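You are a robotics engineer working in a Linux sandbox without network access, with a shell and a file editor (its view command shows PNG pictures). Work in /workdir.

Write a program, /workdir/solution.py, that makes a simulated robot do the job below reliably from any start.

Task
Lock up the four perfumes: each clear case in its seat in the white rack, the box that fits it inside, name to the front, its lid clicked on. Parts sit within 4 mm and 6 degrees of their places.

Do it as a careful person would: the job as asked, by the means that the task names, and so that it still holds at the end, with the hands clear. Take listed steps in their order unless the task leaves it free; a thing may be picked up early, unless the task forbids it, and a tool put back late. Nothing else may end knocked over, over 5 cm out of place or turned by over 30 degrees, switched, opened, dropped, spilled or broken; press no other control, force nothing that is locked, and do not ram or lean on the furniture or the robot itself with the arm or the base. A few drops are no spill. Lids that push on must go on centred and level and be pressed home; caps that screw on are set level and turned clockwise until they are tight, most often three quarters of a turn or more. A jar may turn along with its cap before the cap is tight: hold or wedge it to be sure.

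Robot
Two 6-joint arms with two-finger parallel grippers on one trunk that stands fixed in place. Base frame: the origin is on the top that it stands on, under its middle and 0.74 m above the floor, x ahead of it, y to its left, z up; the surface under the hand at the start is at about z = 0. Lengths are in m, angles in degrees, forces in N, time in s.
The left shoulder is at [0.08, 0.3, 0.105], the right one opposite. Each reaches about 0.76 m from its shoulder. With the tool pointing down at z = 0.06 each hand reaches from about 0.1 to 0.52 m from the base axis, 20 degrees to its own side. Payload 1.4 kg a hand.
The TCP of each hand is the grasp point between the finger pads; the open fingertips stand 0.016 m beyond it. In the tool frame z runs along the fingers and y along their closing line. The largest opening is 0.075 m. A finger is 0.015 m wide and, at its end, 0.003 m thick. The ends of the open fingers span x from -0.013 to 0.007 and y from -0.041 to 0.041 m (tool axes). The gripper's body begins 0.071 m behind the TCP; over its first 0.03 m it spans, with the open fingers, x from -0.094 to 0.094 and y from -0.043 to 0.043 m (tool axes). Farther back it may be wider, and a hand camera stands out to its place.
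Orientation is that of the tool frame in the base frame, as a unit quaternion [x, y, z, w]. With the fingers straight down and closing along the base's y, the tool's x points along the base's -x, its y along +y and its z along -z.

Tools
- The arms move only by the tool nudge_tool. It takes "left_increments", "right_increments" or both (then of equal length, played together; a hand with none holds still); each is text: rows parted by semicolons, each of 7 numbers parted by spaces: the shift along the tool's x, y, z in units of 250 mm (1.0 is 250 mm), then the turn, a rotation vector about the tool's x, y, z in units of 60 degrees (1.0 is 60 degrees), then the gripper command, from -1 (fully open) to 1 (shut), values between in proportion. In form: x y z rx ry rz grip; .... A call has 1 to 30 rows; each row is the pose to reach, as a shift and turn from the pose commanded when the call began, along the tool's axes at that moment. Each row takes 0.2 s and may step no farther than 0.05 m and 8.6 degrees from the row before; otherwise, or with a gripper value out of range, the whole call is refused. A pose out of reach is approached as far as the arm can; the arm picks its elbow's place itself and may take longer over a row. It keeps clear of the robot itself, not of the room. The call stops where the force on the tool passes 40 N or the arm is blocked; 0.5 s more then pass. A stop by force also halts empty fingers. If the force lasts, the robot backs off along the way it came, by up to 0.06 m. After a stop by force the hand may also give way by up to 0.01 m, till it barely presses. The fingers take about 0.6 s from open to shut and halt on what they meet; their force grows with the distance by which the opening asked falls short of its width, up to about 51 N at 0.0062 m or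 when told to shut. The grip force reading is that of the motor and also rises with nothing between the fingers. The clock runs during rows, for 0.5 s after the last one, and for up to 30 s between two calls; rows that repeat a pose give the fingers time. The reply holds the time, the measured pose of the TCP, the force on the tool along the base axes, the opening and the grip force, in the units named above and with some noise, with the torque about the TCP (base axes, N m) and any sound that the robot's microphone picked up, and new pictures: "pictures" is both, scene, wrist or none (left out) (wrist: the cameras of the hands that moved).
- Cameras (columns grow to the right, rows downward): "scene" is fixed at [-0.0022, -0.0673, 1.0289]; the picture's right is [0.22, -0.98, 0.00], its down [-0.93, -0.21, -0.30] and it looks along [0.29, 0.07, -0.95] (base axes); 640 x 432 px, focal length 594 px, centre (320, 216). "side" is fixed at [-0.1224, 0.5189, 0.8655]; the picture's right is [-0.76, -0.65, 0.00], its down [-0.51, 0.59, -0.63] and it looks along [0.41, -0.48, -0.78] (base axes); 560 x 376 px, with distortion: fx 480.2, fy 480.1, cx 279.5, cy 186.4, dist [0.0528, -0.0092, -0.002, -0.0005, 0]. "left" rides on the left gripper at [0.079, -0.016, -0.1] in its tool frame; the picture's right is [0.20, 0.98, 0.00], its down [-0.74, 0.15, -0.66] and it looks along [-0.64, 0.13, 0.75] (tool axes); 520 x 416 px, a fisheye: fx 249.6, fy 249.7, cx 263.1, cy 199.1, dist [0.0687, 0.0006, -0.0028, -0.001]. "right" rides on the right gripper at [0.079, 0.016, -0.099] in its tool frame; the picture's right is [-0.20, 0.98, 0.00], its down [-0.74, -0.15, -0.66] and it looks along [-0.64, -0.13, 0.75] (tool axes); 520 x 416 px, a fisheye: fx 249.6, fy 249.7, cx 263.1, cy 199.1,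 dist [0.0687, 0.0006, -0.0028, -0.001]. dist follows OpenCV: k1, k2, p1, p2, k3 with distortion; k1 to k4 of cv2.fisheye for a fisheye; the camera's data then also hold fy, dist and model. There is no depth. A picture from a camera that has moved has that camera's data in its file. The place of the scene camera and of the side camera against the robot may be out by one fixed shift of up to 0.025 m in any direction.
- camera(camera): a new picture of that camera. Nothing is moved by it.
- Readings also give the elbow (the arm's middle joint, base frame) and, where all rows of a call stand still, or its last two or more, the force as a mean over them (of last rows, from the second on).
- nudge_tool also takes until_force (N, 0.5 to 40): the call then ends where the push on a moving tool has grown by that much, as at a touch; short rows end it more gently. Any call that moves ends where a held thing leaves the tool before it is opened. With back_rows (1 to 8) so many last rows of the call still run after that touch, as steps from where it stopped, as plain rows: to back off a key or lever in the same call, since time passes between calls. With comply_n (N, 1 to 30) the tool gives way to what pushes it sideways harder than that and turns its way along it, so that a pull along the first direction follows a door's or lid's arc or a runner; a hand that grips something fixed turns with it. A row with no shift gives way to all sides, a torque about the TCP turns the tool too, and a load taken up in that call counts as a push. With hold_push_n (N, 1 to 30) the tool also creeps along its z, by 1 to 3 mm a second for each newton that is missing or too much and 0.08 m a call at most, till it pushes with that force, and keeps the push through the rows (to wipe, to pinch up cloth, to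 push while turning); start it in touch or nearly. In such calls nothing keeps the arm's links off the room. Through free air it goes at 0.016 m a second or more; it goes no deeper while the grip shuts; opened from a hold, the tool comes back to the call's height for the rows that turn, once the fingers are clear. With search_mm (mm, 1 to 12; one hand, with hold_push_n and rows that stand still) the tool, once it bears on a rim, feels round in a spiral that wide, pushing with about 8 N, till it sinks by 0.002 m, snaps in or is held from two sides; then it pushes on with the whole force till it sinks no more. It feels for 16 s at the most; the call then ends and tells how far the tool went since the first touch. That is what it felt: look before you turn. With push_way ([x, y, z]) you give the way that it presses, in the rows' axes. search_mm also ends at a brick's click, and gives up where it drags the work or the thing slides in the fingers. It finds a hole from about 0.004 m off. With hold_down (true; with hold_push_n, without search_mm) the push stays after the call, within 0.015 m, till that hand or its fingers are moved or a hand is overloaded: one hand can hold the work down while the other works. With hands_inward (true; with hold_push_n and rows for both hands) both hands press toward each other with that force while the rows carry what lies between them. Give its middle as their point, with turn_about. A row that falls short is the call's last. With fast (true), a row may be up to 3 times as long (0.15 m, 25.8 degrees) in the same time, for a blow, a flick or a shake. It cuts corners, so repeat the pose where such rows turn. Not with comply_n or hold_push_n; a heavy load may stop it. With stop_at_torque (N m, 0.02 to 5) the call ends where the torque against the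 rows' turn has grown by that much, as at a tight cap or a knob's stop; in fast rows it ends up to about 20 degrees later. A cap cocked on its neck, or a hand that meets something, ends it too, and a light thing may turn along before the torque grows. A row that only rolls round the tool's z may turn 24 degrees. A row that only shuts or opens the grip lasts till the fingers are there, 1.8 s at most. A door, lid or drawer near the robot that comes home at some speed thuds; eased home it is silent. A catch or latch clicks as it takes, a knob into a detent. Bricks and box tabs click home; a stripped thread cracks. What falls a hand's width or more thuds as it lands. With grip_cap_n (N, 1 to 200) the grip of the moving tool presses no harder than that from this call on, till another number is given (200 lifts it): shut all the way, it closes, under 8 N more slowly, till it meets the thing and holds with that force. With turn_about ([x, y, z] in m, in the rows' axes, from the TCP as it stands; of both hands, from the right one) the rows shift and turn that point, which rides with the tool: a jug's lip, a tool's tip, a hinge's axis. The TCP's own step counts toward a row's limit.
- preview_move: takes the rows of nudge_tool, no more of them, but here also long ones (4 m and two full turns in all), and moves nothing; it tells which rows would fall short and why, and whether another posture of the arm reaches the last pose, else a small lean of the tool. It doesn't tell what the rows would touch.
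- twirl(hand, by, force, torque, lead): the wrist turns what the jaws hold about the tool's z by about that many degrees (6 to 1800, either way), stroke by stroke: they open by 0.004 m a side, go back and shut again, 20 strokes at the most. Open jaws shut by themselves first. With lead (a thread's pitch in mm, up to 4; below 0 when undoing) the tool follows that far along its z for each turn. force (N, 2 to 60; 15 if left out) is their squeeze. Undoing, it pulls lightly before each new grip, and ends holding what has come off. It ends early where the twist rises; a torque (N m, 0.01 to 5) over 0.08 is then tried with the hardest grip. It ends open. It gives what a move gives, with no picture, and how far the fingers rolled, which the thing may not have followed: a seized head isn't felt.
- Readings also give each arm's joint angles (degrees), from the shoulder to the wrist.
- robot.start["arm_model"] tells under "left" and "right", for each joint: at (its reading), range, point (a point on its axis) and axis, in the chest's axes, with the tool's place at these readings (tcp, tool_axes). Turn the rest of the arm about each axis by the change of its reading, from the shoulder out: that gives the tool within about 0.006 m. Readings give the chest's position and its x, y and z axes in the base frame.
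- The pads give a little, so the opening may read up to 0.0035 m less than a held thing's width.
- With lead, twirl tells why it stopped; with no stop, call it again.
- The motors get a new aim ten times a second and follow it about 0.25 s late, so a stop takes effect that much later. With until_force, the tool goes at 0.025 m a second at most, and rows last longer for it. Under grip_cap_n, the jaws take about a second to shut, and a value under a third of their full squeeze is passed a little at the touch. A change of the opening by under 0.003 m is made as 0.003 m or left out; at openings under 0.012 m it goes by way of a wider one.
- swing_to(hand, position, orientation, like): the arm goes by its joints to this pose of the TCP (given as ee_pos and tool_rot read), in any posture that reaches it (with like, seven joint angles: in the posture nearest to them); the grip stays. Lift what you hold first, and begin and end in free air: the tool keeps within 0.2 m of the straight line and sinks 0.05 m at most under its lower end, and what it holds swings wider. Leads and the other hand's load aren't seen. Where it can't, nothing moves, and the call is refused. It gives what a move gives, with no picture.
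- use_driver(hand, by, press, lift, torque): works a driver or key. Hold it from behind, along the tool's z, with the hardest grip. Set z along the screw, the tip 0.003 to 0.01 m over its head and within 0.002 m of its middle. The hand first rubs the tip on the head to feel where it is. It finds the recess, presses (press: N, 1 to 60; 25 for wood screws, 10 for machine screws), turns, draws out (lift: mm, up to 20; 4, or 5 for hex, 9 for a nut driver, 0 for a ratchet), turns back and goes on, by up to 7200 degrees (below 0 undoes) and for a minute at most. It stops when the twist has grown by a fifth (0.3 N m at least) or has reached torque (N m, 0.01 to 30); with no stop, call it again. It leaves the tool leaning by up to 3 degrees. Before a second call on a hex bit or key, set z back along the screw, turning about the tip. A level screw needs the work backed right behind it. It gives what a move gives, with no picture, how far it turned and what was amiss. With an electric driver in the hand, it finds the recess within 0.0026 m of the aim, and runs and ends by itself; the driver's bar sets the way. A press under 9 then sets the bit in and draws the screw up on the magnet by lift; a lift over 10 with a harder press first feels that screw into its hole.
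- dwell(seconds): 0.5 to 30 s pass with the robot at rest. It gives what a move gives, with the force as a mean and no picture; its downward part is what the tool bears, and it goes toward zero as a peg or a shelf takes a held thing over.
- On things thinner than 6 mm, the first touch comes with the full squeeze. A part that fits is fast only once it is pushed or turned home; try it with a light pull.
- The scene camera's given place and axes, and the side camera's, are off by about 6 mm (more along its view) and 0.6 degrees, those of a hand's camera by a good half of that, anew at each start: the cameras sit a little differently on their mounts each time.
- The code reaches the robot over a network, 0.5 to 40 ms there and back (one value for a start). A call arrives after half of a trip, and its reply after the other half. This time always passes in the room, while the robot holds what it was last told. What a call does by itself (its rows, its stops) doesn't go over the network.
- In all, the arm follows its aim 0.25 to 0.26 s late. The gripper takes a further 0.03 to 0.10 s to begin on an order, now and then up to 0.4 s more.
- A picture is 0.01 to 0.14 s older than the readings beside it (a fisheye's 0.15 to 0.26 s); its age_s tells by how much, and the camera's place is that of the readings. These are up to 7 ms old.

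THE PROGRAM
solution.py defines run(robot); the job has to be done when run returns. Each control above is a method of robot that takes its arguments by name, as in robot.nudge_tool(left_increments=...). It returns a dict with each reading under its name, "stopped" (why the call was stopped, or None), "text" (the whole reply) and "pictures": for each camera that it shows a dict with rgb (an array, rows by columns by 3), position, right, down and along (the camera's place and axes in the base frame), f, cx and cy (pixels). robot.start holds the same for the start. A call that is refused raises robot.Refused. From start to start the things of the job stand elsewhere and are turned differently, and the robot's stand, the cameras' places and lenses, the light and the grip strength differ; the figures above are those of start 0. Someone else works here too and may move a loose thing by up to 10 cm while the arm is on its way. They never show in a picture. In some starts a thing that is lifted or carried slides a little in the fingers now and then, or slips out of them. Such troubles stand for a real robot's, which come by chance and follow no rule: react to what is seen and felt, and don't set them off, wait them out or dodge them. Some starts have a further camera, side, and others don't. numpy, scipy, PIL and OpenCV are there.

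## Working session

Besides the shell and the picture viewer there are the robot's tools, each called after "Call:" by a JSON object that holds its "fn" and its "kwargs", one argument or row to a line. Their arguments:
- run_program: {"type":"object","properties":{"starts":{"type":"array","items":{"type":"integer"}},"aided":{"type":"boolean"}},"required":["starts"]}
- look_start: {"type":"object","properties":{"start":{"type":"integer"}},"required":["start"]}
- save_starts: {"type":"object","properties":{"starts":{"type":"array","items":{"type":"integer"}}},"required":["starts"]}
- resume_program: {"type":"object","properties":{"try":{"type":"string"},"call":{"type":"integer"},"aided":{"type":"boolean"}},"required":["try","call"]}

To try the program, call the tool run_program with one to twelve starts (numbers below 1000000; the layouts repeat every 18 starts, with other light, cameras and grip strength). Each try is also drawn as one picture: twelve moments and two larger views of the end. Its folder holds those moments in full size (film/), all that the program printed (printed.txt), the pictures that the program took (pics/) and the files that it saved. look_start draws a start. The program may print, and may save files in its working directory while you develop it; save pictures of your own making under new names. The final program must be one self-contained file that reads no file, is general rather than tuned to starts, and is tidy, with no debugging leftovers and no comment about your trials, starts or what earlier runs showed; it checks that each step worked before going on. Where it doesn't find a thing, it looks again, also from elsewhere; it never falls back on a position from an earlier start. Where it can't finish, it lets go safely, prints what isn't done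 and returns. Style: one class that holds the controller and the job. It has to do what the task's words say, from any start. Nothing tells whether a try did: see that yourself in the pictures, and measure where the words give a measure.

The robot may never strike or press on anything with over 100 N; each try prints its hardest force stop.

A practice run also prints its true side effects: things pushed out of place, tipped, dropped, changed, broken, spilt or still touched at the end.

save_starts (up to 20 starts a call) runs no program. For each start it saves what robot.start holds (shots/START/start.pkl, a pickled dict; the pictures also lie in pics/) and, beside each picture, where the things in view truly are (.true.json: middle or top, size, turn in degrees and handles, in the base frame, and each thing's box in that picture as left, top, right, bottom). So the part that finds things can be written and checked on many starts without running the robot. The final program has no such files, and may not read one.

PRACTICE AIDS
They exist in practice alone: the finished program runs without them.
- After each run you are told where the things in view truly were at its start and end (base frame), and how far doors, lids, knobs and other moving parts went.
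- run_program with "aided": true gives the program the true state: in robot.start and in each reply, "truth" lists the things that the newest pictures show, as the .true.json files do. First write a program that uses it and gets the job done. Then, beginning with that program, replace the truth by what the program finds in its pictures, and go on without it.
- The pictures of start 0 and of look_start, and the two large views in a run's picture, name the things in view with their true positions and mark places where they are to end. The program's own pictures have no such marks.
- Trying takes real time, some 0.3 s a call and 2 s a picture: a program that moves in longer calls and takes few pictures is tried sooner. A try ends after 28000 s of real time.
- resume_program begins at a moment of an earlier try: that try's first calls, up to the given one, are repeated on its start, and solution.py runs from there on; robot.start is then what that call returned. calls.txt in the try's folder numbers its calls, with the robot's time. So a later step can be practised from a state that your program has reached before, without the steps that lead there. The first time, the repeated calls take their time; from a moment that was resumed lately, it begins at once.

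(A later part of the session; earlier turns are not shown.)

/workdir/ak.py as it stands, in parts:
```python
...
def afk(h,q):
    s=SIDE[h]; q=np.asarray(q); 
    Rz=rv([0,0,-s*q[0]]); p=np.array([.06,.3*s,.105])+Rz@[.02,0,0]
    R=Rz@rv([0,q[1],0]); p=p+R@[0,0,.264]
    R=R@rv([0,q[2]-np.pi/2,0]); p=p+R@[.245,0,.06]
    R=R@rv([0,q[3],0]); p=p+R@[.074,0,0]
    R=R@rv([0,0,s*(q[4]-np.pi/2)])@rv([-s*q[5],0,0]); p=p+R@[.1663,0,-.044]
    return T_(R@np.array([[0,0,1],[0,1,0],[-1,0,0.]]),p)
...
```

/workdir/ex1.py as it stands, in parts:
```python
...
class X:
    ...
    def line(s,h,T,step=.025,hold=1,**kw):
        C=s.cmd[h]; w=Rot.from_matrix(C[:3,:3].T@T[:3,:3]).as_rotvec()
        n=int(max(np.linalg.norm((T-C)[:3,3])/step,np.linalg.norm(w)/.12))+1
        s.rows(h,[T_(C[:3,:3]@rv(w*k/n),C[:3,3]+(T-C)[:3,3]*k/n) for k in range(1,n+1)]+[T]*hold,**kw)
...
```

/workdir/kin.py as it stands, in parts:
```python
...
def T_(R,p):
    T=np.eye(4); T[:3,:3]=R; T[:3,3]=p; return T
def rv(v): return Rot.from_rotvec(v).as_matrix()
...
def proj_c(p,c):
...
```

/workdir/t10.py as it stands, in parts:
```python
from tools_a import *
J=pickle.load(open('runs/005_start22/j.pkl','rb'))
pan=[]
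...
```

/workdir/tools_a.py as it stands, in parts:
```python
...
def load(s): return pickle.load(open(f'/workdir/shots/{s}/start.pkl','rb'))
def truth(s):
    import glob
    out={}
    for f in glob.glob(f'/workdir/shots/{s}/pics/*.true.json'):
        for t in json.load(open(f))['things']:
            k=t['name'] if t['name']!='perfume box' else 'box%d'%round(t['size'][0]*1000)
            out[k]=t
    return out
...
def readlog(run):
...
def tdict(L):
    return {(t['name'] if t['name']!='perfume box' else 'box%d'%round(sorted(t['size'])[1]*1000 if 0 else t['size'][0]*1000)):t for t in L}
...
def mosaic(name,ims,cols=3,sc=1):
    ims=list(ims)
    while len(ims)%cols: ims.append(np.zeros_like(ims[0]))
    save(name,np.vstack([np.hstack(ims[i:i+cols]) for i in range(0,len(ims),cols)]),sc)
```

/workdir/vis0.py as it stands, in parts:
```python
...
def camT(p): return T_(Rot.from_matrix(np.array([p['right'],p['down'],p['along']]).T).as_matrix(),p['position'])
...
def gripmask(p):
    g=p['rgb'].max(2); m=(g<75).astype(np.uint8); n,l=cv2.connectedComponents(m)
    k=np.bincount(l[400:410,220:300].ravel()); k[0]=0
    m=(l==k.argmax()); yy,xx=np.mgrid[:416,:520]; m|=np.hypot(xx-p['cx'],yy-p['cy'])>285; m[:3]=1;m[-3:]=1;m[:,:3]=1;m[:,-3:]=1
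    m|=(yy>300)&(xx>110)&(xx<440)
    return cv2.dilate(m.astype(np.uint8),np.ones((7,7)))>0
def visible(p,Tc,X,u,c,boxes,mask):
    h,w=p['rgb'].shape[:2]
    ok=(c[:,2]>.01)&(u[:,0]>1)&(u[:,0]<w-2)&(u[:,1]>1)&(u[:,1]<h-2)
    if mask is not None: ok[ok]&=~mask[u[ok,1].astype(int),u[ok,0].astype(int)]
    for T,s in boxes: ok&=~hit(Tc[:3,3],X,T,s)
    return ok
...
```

View /workdir/v/w.png

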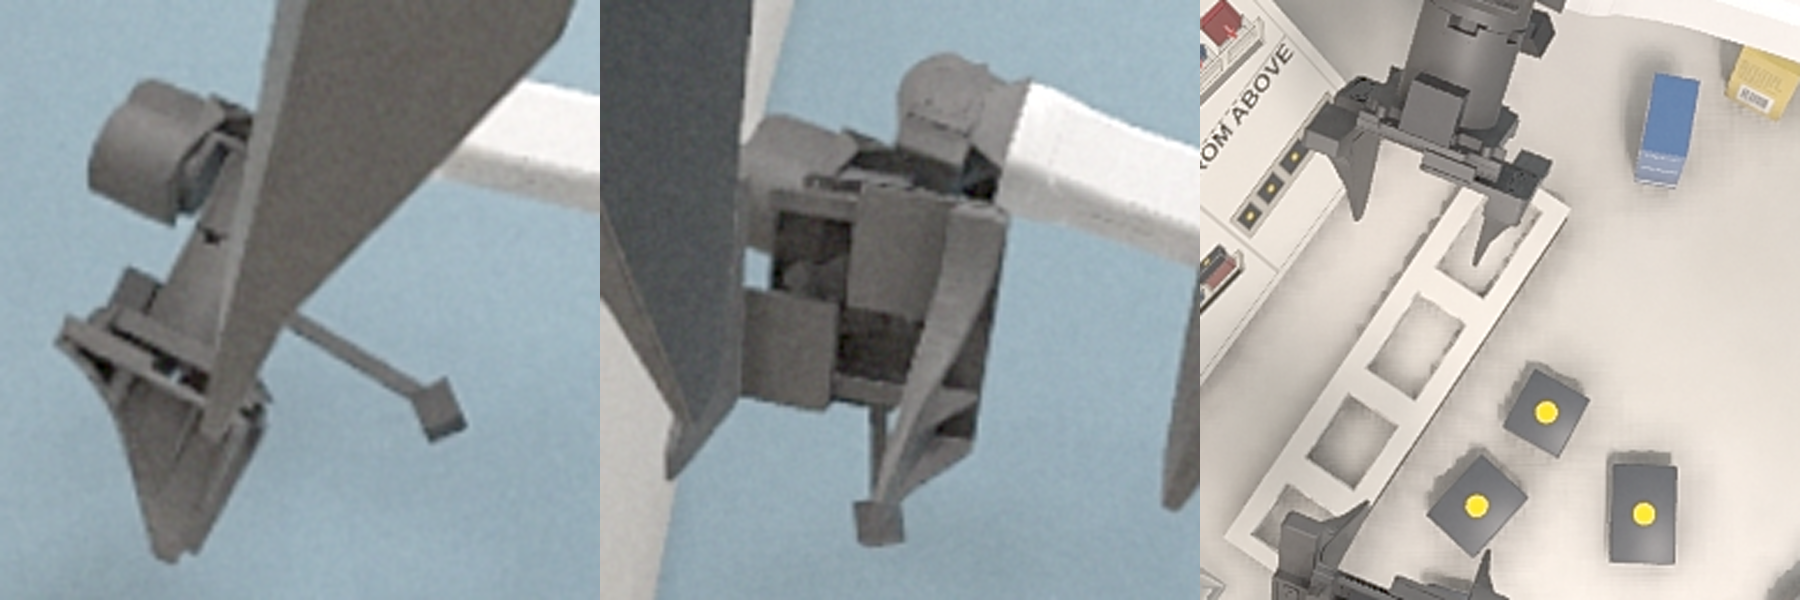

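```bash
cd /workdir
cat > t13.py <<'E'
from tools_a import *; from vis0 import *
def face(p,Tc,t,side,sc=4000):
    T=Tof(t)@T_(rv([0,0,side*np.pi/2]),[0,0,0]); w,d=(t['size'][0],t['size'][1]) if side%2==0 else (t['size'][1],t['size'][0])
    xs=np.arange(-.045,.045,1/sc); zs=np.arange(.125,-.005,-1/sc); a,b=np.meshgrid(xs,zs)
    X=np.stack([a,np.full_like(a,-d/2),b],-1)@T[:3,:3].T+T[:3,3]
    im=cv2.remap(p['rgb'],proj_c(p,(X-Tc[:3,3])@Tc[:3,:3]).astype(np.float32),None,cv2.INTER_CUBIC)
    return im,w,T,d
def mark(im,w,h,sc=4000):
    for z in np.arange(h,-.001,-.01): y=int((.125-z)*sc); cv2.line(im,(0,y),(10,y),(255,0,0))
    for x in (-w/2,w/2):
        for z in (0,h): cv2.drawMarker(im,(int((x+.045)*sc),int((.125-z)*sc)),(255,0,0),cv2.MARKER_CROSS,8)
    return im
L=readlog(4); TR=tdict(L[0][2]['truth']); F=pickle.load(open('fit4b0.pkl','rb'))
def best(k,side=None):
    out=[]
    for h,r,p,Tc in F:
        for s in ([side] if side is not None else range(4)):
            t=TR[k]; T=Tof(t)@T_(rv([0,0,s*np.pi/2]),[0,0,0]); c=np.array(t['centre']); v=Tc[:3,3]-c; cs=-T[:3,1]@v/np.linalg.norm(v)
            X=c+np.array([[0,0,-.4],[0,0,0],[0,0,.45]])*t['size'][2]; cc=(X-Tc[:3,3])@Tc[:3,:3]; u=proj_c(p,cc)
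            if visible(p,Tc,X,u,cc,[],gripmask(p)).all(): out.append((cs/np.linalg.norm(v)**2,p,Tc,s))
    out.sort(key=lambda a:-a[0]); return out
ims=[]
for k,i in (('slim security case',0),('slim security case',2),('tall security case',0),('broad security case',0),('squat security case',0)):
    _,p,Tc,s=best(k)[i]; im,w,T,d=face(p,Tc,TR[k],s); c=im.astype(float); lo,hi=np.percentile(c,[3,99]); ims.append(mark(np.clip((c-lo)/(hi-lo)*255,0,255).astype(np.uint8),w,TR[k]['size'][2]))
for k,s in (('box36',0),('box36',3),('box60',0),('box60',2),('box48',2)):
    b=best(k,s)
    _,p,Tc,s=b[0]; im,w,T,d=face(p,Tc,TR[k],s); ims.append(mark(im,w,TR[k]['size'][2]))
mosaic('w',ims,5)
E
python3 t13.py
```

```text
(no output)
```

View /workdir/v/w.png

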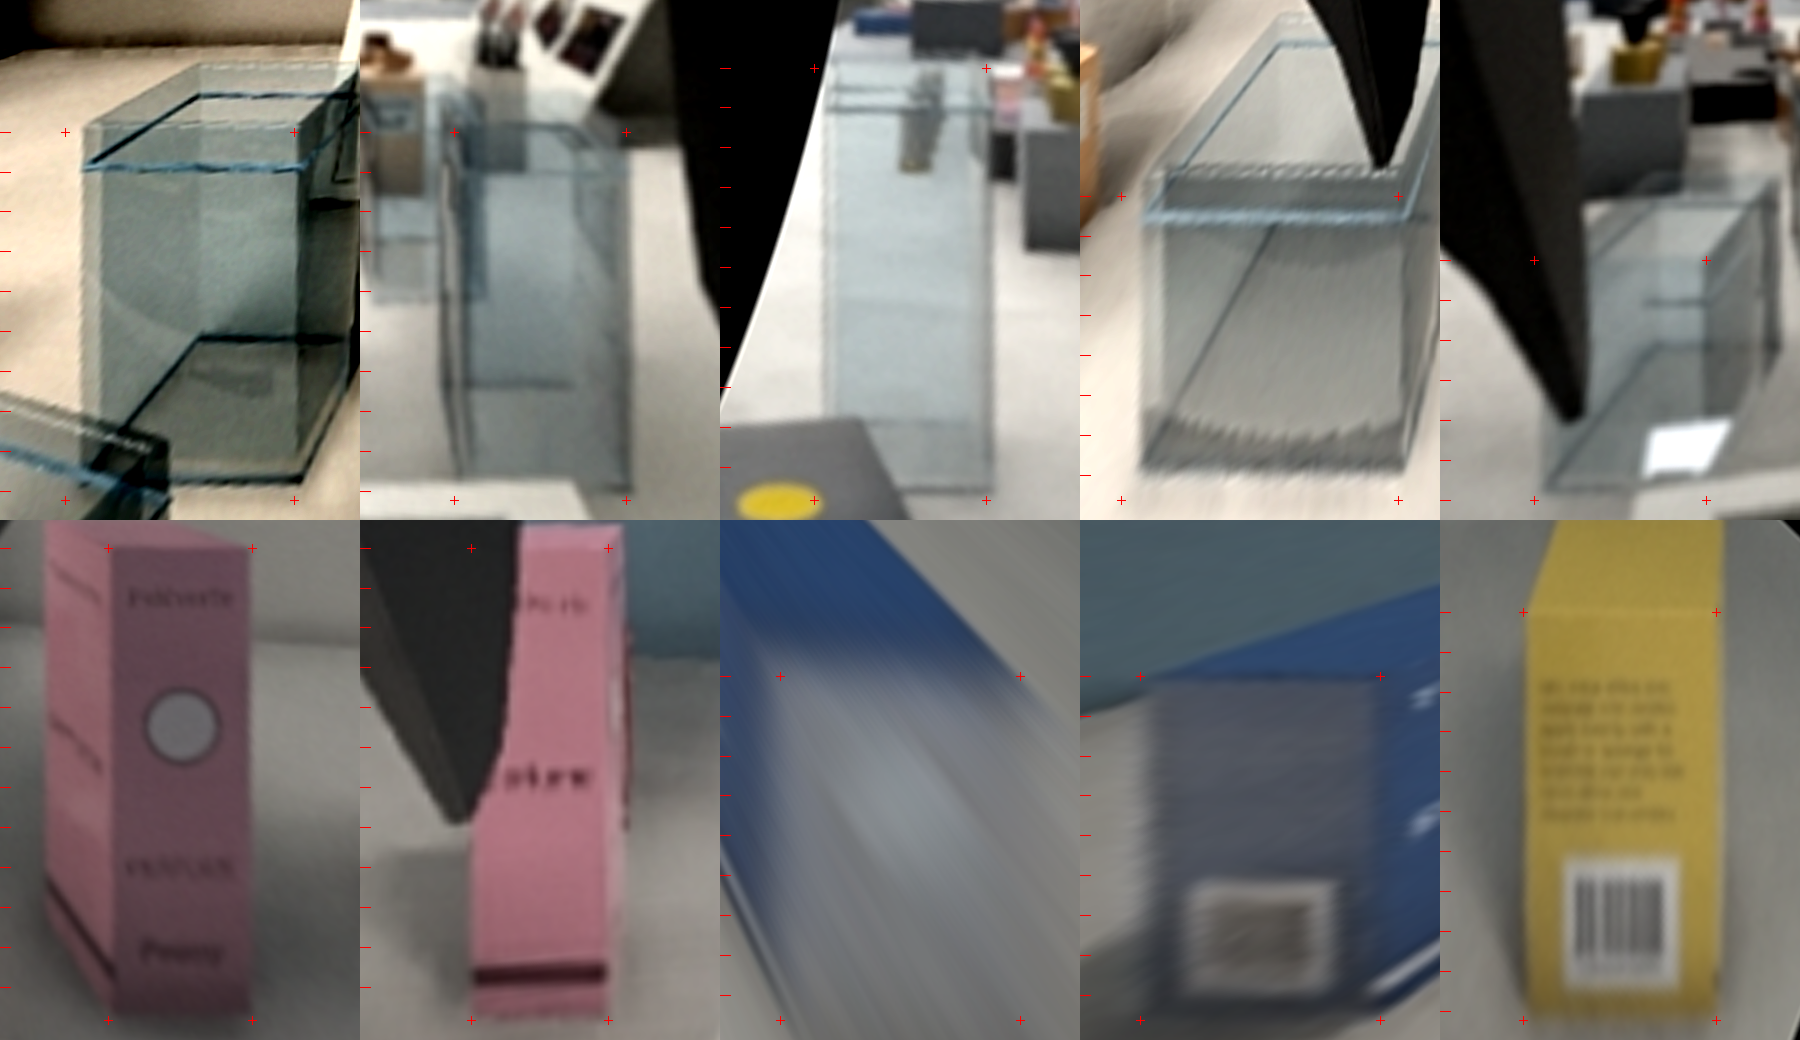

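```bash
cd /workdir
cat > t14.py <<'E'
from tools_a import *; from vis0 import *
def tint(rgb):
    x=cv2.GaussianBlur(rgb.astype(np.float32),(0,0),1); t=np.log((x[...,2]+x[...,1]+10)/(2*x[...,0]+10))
    m=np.median(t[x.mean(2)>90]); return np.clip((t-m)*900+60,0,255).astype(np.uint8)
L=readlog(4); P=[r['pictures']['left'] for n,kw,r in L[1:] if n=='camera' and kw['camera']=='left']
ims=[tint(load(s)['pictures']['scene']['rgb'])[:416,:520] for s in (0,3,12)]+[tint(load(s)['pictures']['left']['rgb'])[::-1,::-1] for s in (0,1,12)]+[tint(P[i]['rgb'])[::-1,::-1] for i in (0,17)]+[tint(load(1005)['pictures']['left']['rgb'])[::-1,::-1]]
mosaic('w',ims,3)
def pose(r,h): return T_(Rot.from_quat(r[h+'_tool_rot']).as_matrix(),r[h+'_ee_pos'])
np.set_printoptions(precision=1,suppress=True,linewidth=200)
for s in range(12):
    d=load(s); o=[]
    for h in ('left','right'):
        p=d['pictures'][h]; M=np.linalg.inv(pose(d,h))@camT(p); o.append(M[:3,3]*1000); o.append(Rot.from_matrix(M[:3,:3]).as_euler('ZYX',degrees=True))
    print(s,*o)
E
python3 t14.py
```

```text
0 [  78.   -16.1 -100.7] [ 78.4   0.1 -41. ] [  80.2   16.3 -100.3] [101.8   0.  -41. ]
1 [  79.8  -17.1 -100.4] [ 78.4  -0.  -41.1] [ 78.5  17.4 -99.7] [101.8   0.  -41.1]
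2 [  80.5  -16.4 -100.9] [ 78.4   0.1 -41. ] [ 77.6  16.8 -99.9] [101.7   0.  -41. ]
3 [  80.4  -15.4 -100.9] [ 78.4  -0.1 -41. ] [ 77.5  15.9 -99.9] [101.7  -0.2 -41.1]
4 [  80.1  -15.7 -100.6] [ 78.3  -0.1 -41. ] [  77.9   16.  -100.2] [101.7  -0.1 -41.1]
5 [  79.6  -18.3 -100.8] [ 78.2  -0.  -41. ] [  78.6   17.7 -100.2] [101.7   0.  -41.1]
6 [  78.7  -15.2 -100.9] [ 78.4   0.  -41.1] [  78.9   14.8 -100.1] [101.8   0.1 -41.2]
7 [  79.8  -17.4 -100.7] [ 78.3   0.  -41. ] [ 78.8  17.5 -99.9] [101.6  -0.1 -41.1]
8 [  78.2  -17.4 -100.9] [ 78.3   0.  -41.1] [  79.9   17.2 -100.3] [101.7  -0.1 -40.9]
9 [  80.1  -16.  -100.8] [ 78.2  -0.1 -41.1] [  77.4   15.9 -100.5] [101.7  -0.  -41.1]
10 [  79.8  -16.1 -100.4] [ 78.2   0.1 -41.1] [  77.9   16.8 -100.1] [101.7   0.1 -41.1]
11 [  77.7  -17.3 -100.7] [ 78.3   0.  -41. ] [  80.1   17.  -100. ] [101.8  -0.  -41.1]
```

View /workdir/v/w.png

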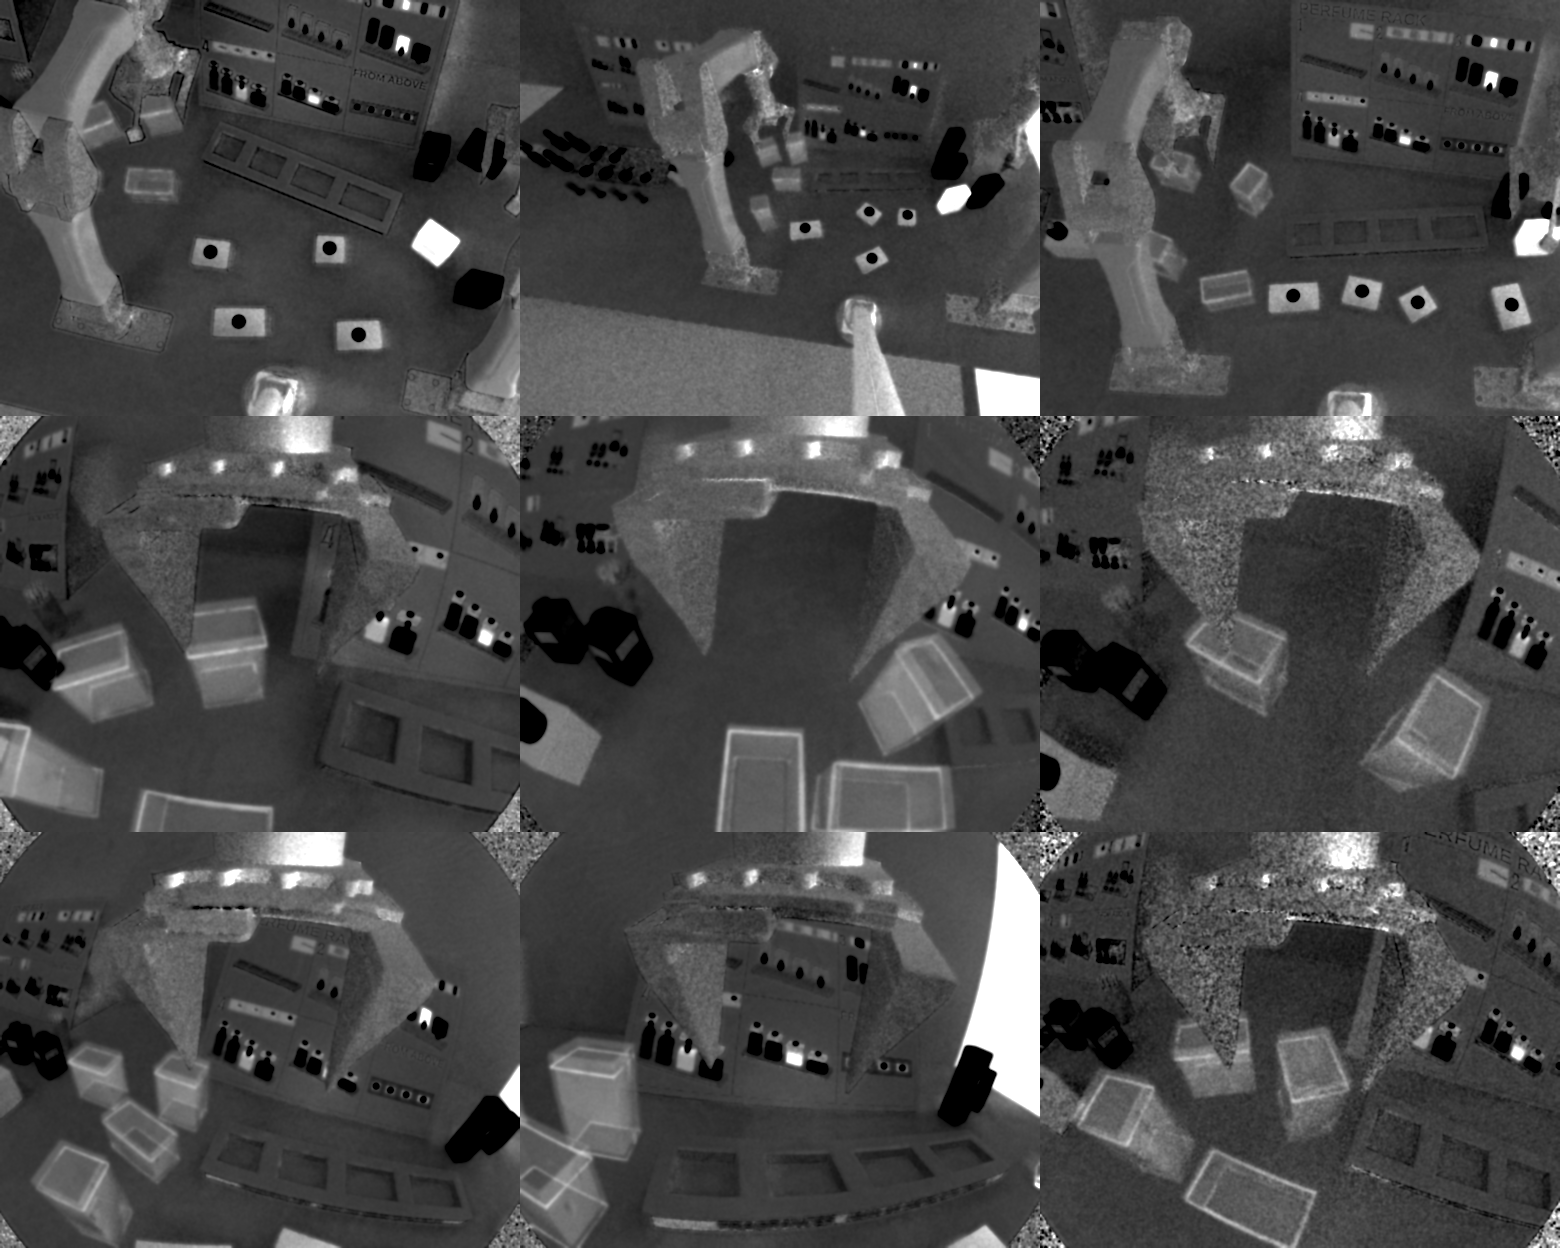

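```bash
cd /workdir
cat > t15.py <<'E'
from tools_a import *; from vis0 import *
from scipy.optimize import least_squares
exec(open('ak.py').read())
np.set_printoptions(precision=2,suppress=True,linewidth=200)
J=pickle.load(open('runs/005_start22/j.pkl','rb'))
def jac(h,q):
    T=afk(h,q); o=[]
    for i in range(6):
        U=afk(h,q+1e-6*np.eye(6)[i]); o.append(np.r_[(U-T)[:3,3],Rot.from_matrix(U[:3,:3]@T[:3,:3].T).as_rotvec()]/1e-6)
    return np.array(o).T
D=[(jac(l[1],l[3]),l[2]-l[3],np.array(l[4])) for l in J if l[0]]
for nm,f in (('lsq3',lambda J,t:np.linalg.lstsq(J[:3].T,t,rcond=None)[0]),('full',lambda J,t:np.linalg.solve(J.T,t)[:3]),('big',lambda J,t:np.linalg.solve(J[:3,:3].T,t[:3]))):
    A=np.vstack([np.array([-f(J_,np.eye(6)[i]*e[i]) for i in range(6)]+list(np.eye(3))).T for J_,e,F in D]); y=np.concatenate([F for _,_,F in D])
    x=np.linalg.lstsq(A,y,rcond=None)[0]; print(nm,x,np.std(y-A@x),np.std(y))
ims=[]
for s in (0,5,9,16,12,6):
    p=load(s)['pictures']['scene']; Tc=camT(p); sc=400
    x,y=np.meshgrid(np.arange(.9,-.2,-1/sc),np.arange(.8,-.8,-1/sc),indexing='ij'); X=np.stack([x,y,0*x],-1)
    im=cv2.remap(p['rgb'],proj_c(p,(X-Tc[:3,3])@Tc[:3,:3]).astype(np.float32),None,cv2.INTER_LINEAR)
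    for v in np.arange(-.7,.8,.1): cv2.line(im,(int((.8-v)*sc),0),(int((.8-v)*sc),500),(0,255,0) if abs(v)>.01 else (255,0,0),1) if abs(v)>.45 or abs(v)<.01 else 0
    for v in (0,.5,.6,.7,.8): cv2.line(im,(0,int((.9-v)*sc)),(640,int((.9-v)*sc)),(0,255,0),1)
    cv2.putText(im,f"{s} {truth(s)['perfume rack']['centre']}",(5,430),0,.6,(255,255,0),2); ims.append(im)
mosaic('w',ims,3)
E
python3 t15.py
```

```text
lsq3 [ 60.76  38.04 179.24   8.54  -7.07  73.64  -0.43   0.23  -0.51] 1.8335028338587196 2.937629925535202
full [46.32 45.96 45.31  0.78  4.11  7.11 -0.04 -0.06  0.11] 1.34358476176016 2.937629925535202
big [48.17 36.7  68.04  0.    0.   -0.   -0.27 -0.02 -0.66] 1.968046466165682 2.937629925535202
```

View /workdir/v/w.png

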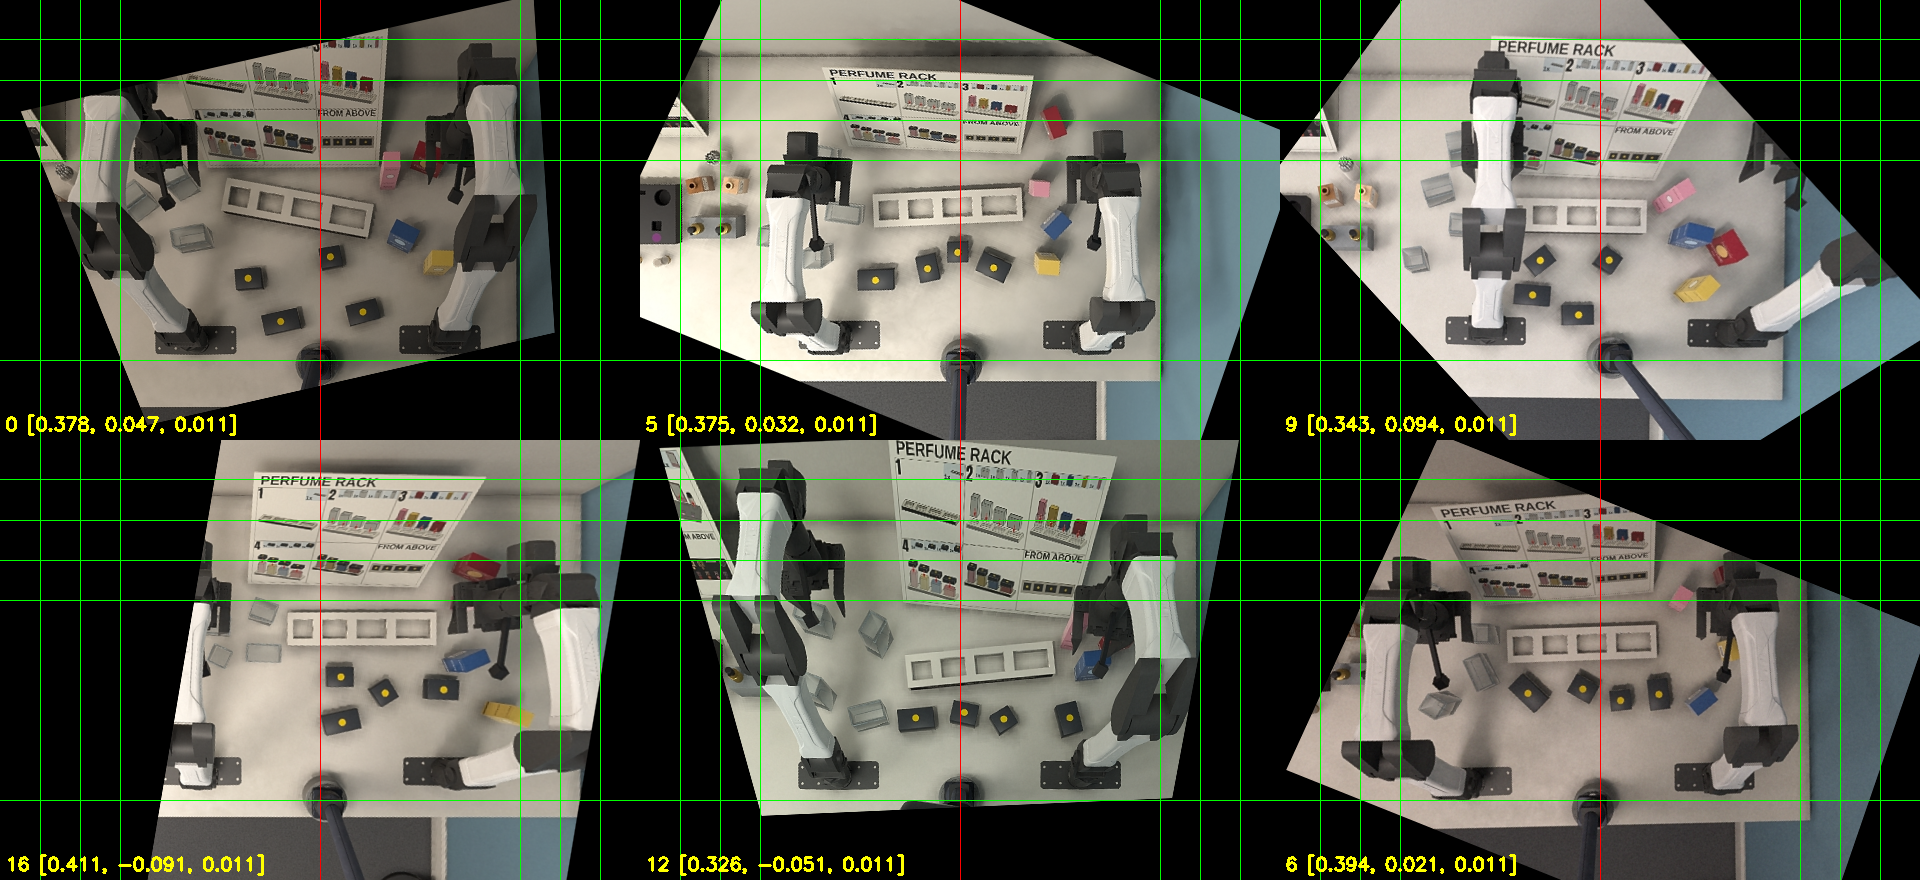

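```bash
cd /workdir; ls -la; cat tools_a.py; cat ak.py
```

```text
total 118060
drwxr-xr-x  7 agent agent     4096 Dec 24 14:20 .
drwxr-xr-x 22 root  root      4096 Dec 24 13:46 ..
-rw-r--r--  1 agent agent     1215 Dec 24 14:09 ak.py
-rw-r--r--  1 agent agent     3340 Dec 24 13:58 ex1.py
-rw-r--r--  1 agent agent     2506 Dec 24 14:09 ex2.py
-rw-r--r--  1 agent agent 58998010 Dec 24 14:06 fit4.pkl
-rw-r--r--  1 agent agent 30878881 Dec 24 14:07 fit4b0.pkl
-rw-r--r--  1 agent agent 30878881 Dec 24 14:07 fit4b1.pkl
-rw-r--r--  1 agent agent     2147 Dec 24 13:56 kin.py
drwxr-xr-x  2 agent agent     4096 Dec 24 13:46 pics
-rw-r--r--  1 agent agent      631 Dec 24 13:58 rec.py
drwxr-xr-x  5 agent agent     4096 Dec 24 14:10 runs
drwxr-xr-x 40 agent agent     4096 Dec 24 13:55 shots
-rw-r--r--  1 agent agent     6499 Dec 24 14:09 solution.py
drwxr-xr-x  3 agent agent     4096 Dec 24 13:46 start0
-rw-r--r--  1 agent agent      907 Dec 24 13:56 t1.py
-rw-r--r--  1 agent agent      603 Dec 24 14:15 t10.py
-rw-r--r--  1 agent agent      212 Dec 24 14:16 t11.py
-rw-r--r--  1 agent agent     1719 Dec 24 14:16 t12.py
-rw-r--r--  1 agent agent     1872 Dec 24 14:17 t13.py
-rw-r--r--  1 agent agent     1005 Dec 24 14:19 t14.py
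-rw-r--r--  1 agent agent     1573 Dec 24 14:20 t15.py
-rw-r--r--  1 agent agent     1032 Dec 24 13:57 t2.py
-rw-r--r--  1 agent agent      982 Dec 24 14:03 t3.py
-rw-r--r--  1 agent agent      584 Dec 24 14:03 t4.py
-rw-r--r--  1 agent agent      792 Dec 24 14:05 t5.py
-rw-r--r--  1 agent agent     1107 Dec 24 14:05 t6.py
-rw-r--r--  1 agent agent     3842 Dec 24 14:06 t7.py
-rw-r--r--  1 agent agent     2361 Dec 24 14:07 t8.py
-rw-r--r--  1 agent agent      576 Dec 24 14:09 t9.py
-rw-r--r--  1 agent agent     2416 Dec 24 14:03 tools_a.py
drwxr-xr-x  2 agent agent     4096 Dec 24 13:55 v
-rw-r--r--  1 agent agent     5435 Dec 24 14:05 vis0.py
import pickle, json, numpy as np, cv2
def load(s): return pickle.load(open(f'/workdir/shots/{s}/start.pkl','rb'))
def truth(s):
    import glob
    out={}
    for f in glob.glob(f'/workdir/shots/{s}/pics/*.true.json'):
        for t in json.load(open(f))['things']:
            k=t['name'] if t['name']!='perfume box' else 'box%d'%round(t['size'][0]*1000)
            out[k]=t
    return out
def save(name,img,sc=1):
    if sc!=1: img=cv2.resize(img,None,fx=sc,fy=sc,interpolation=cv2.INTER_CUBIC)
    cv2.imwrite(f'/workdir/v/{name}.png',img[...,::-1] if img.ndim==3 else img)
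def readlog(run):
    import glob
    d=glob.glob(f'/workdir/runs/{run:03d}_*')[0]
    out=[]
    with open(d+'/log.pkl','rb') as f:
        while True:
            try: out.append(pickle.load(f))
            except EOFError: break
    return out
def tdict(L):
    return {(t['name'] if t['name']!='perfume box' else 'box%d'%round(sorted(t['size'])[1]*1000 if 0 else t['size'][0]*1000)):t for t in L}
def plot(name,panels,cols=2,w=800,h=170):
    """panels: list of (title,[series...]); series y or (x,y)"""
    C=[(0,0,220),(220,100,0),(0,150,0),(200,0,200),(0,0,0),(0,170,170)]
    ims=[]
    for title,S in panels:
        im=np.full((h,w,3),255,np.uint8)
        S=[(np.asarray(s[0]),np.asarray(s[1]),0) if isinstance(s,tuple) else (np.arange(len(s)),np.asarray(s),1) for s in S]
        x0,x1=min(s[0].min() for s in S),max(s[0].max() for s in S); y0,y1=min(s[1].min() for s in S),max(s[1].max() for s in S)
        f=lambda x,y:np.c_[50+(x-x0)/(x1-x0+1e-9)*(w-60),h-15-(y-y0)/(y1-y0+1e-9)*(h-30)].astype(np.int32)
        if y0<0<y1: cv2.polylines(im,[f(np.array([x0,x1]),np.zeros(2))],False,(180,180,180))
        for (x,y,l),c in zip(S,C):
            P=f(x,y)
            if l: cv2.polylines(im,[P],False,c,1,cv2.LINE_AA)
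            for p in P: cv2.circle(im,tuple(map(int,p)),2,c,-1)
        for t,o in ((title,(60,11)),('%.3g'%y1,(0,20)),('%.3g'%y0,(0,h-15)),('%.3g'%x0,(50,h-2)),('%.3g'%x1,(w-50,h-2))): cv2.putText(im,t,o,0,.4,(0,0,0),1,cv2.LINE_AA)
        ims.append(im)
    while len(ims)%cols: ims.append(np.full((h,w,3),255,np.uint8))
    save(name,np.vstack([np.hstack(ims[i:i+cols]) for i in range(0,len(ims),cols)]))
def mosaic(name,ims,cols=3,sc=1):
    ims=list(ims)
    while len(ims)%cols: ims.append(np.zeros_like(ims[0]))
    save(name,np.vstack([np.hstack(ims[i:i+cols]) for i in range(0,len(ims),cols)]),sc)

SIDE={'left':1,'right':-1}
FORE=np.hypot(.245,.06); BEND=np.arctan2(.06,.245)
def afk(h,q):
    s=SIDE[h]; q=np.asarray(q); 
    Rz=rv([0,0,-s*q[0]]); p=np.array([.06,.3*s,.105])+Rz@[.02,0,0]
    R=Rz@rv([0,q[1],0]); p=p+R@[0,0,.264]
    R=R@rv([0,q[2]-np.pi/2,0]); p=p+R@[.245,0,.06]
    R=R@rv([0,q[3],0]); p=p+R@[.074,0,0]
    R=R@rv([0,0,s*(q[4]-np.pi/2)])@rv([-s*q[5],0,0]); p=p+R@[.1663,0,-.044]
    return T_(R@np.array([[0,0,1],[0,1,0],[-1,0,0.]]),p)
def aik(h,T):
    s=SIDE[h]; x,z=T[...,:3,0],T[...,:3,2]
    W=T[...,:3,3]-.1663*z-.044*x-[.06,.3*s,.105]; az=np.arctan2(W[...,1],W[...,0]); c,n=np.cos(az),np.sin(az)
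    zr,zt=c*z[...,0]+n*z[...,1],c*z[...,1]-n*z[...,0]; pitch=np.arctan2(-z[...,2],zr); yaw=np.arcsin(np.clip(zt,-1,1))
    r=np.hypot(W[...,0],W[...,1])-.02-.074*np.cos(pitch); u=W[...,2]+.074*np.sin(pitch); d=np.hypot(r,u)
    q2=np.arctan2(r,u)-np.arccos(np.clip((d*d+.264**2-FORE**2)/(2*d*.264),-1,1))
    q3=np.arccos(np.clip((d*d-.264**2-FORE**2)/(2*FORE*.264),-1,1))+BEND
    up=np.stack([c*np.sin(pitch),n*np.sin(pitch),np.cos(pitch)],-1)
    roll=np.arctan2((T[...,:3,1]*up).sum(-1),-(x*up).sum(-1))
    return np.stack([-s*az,q2,q3,pitch-q2-q3+np.pi/2,np.pi/2+s*yaw,-s*roll],-1)
```

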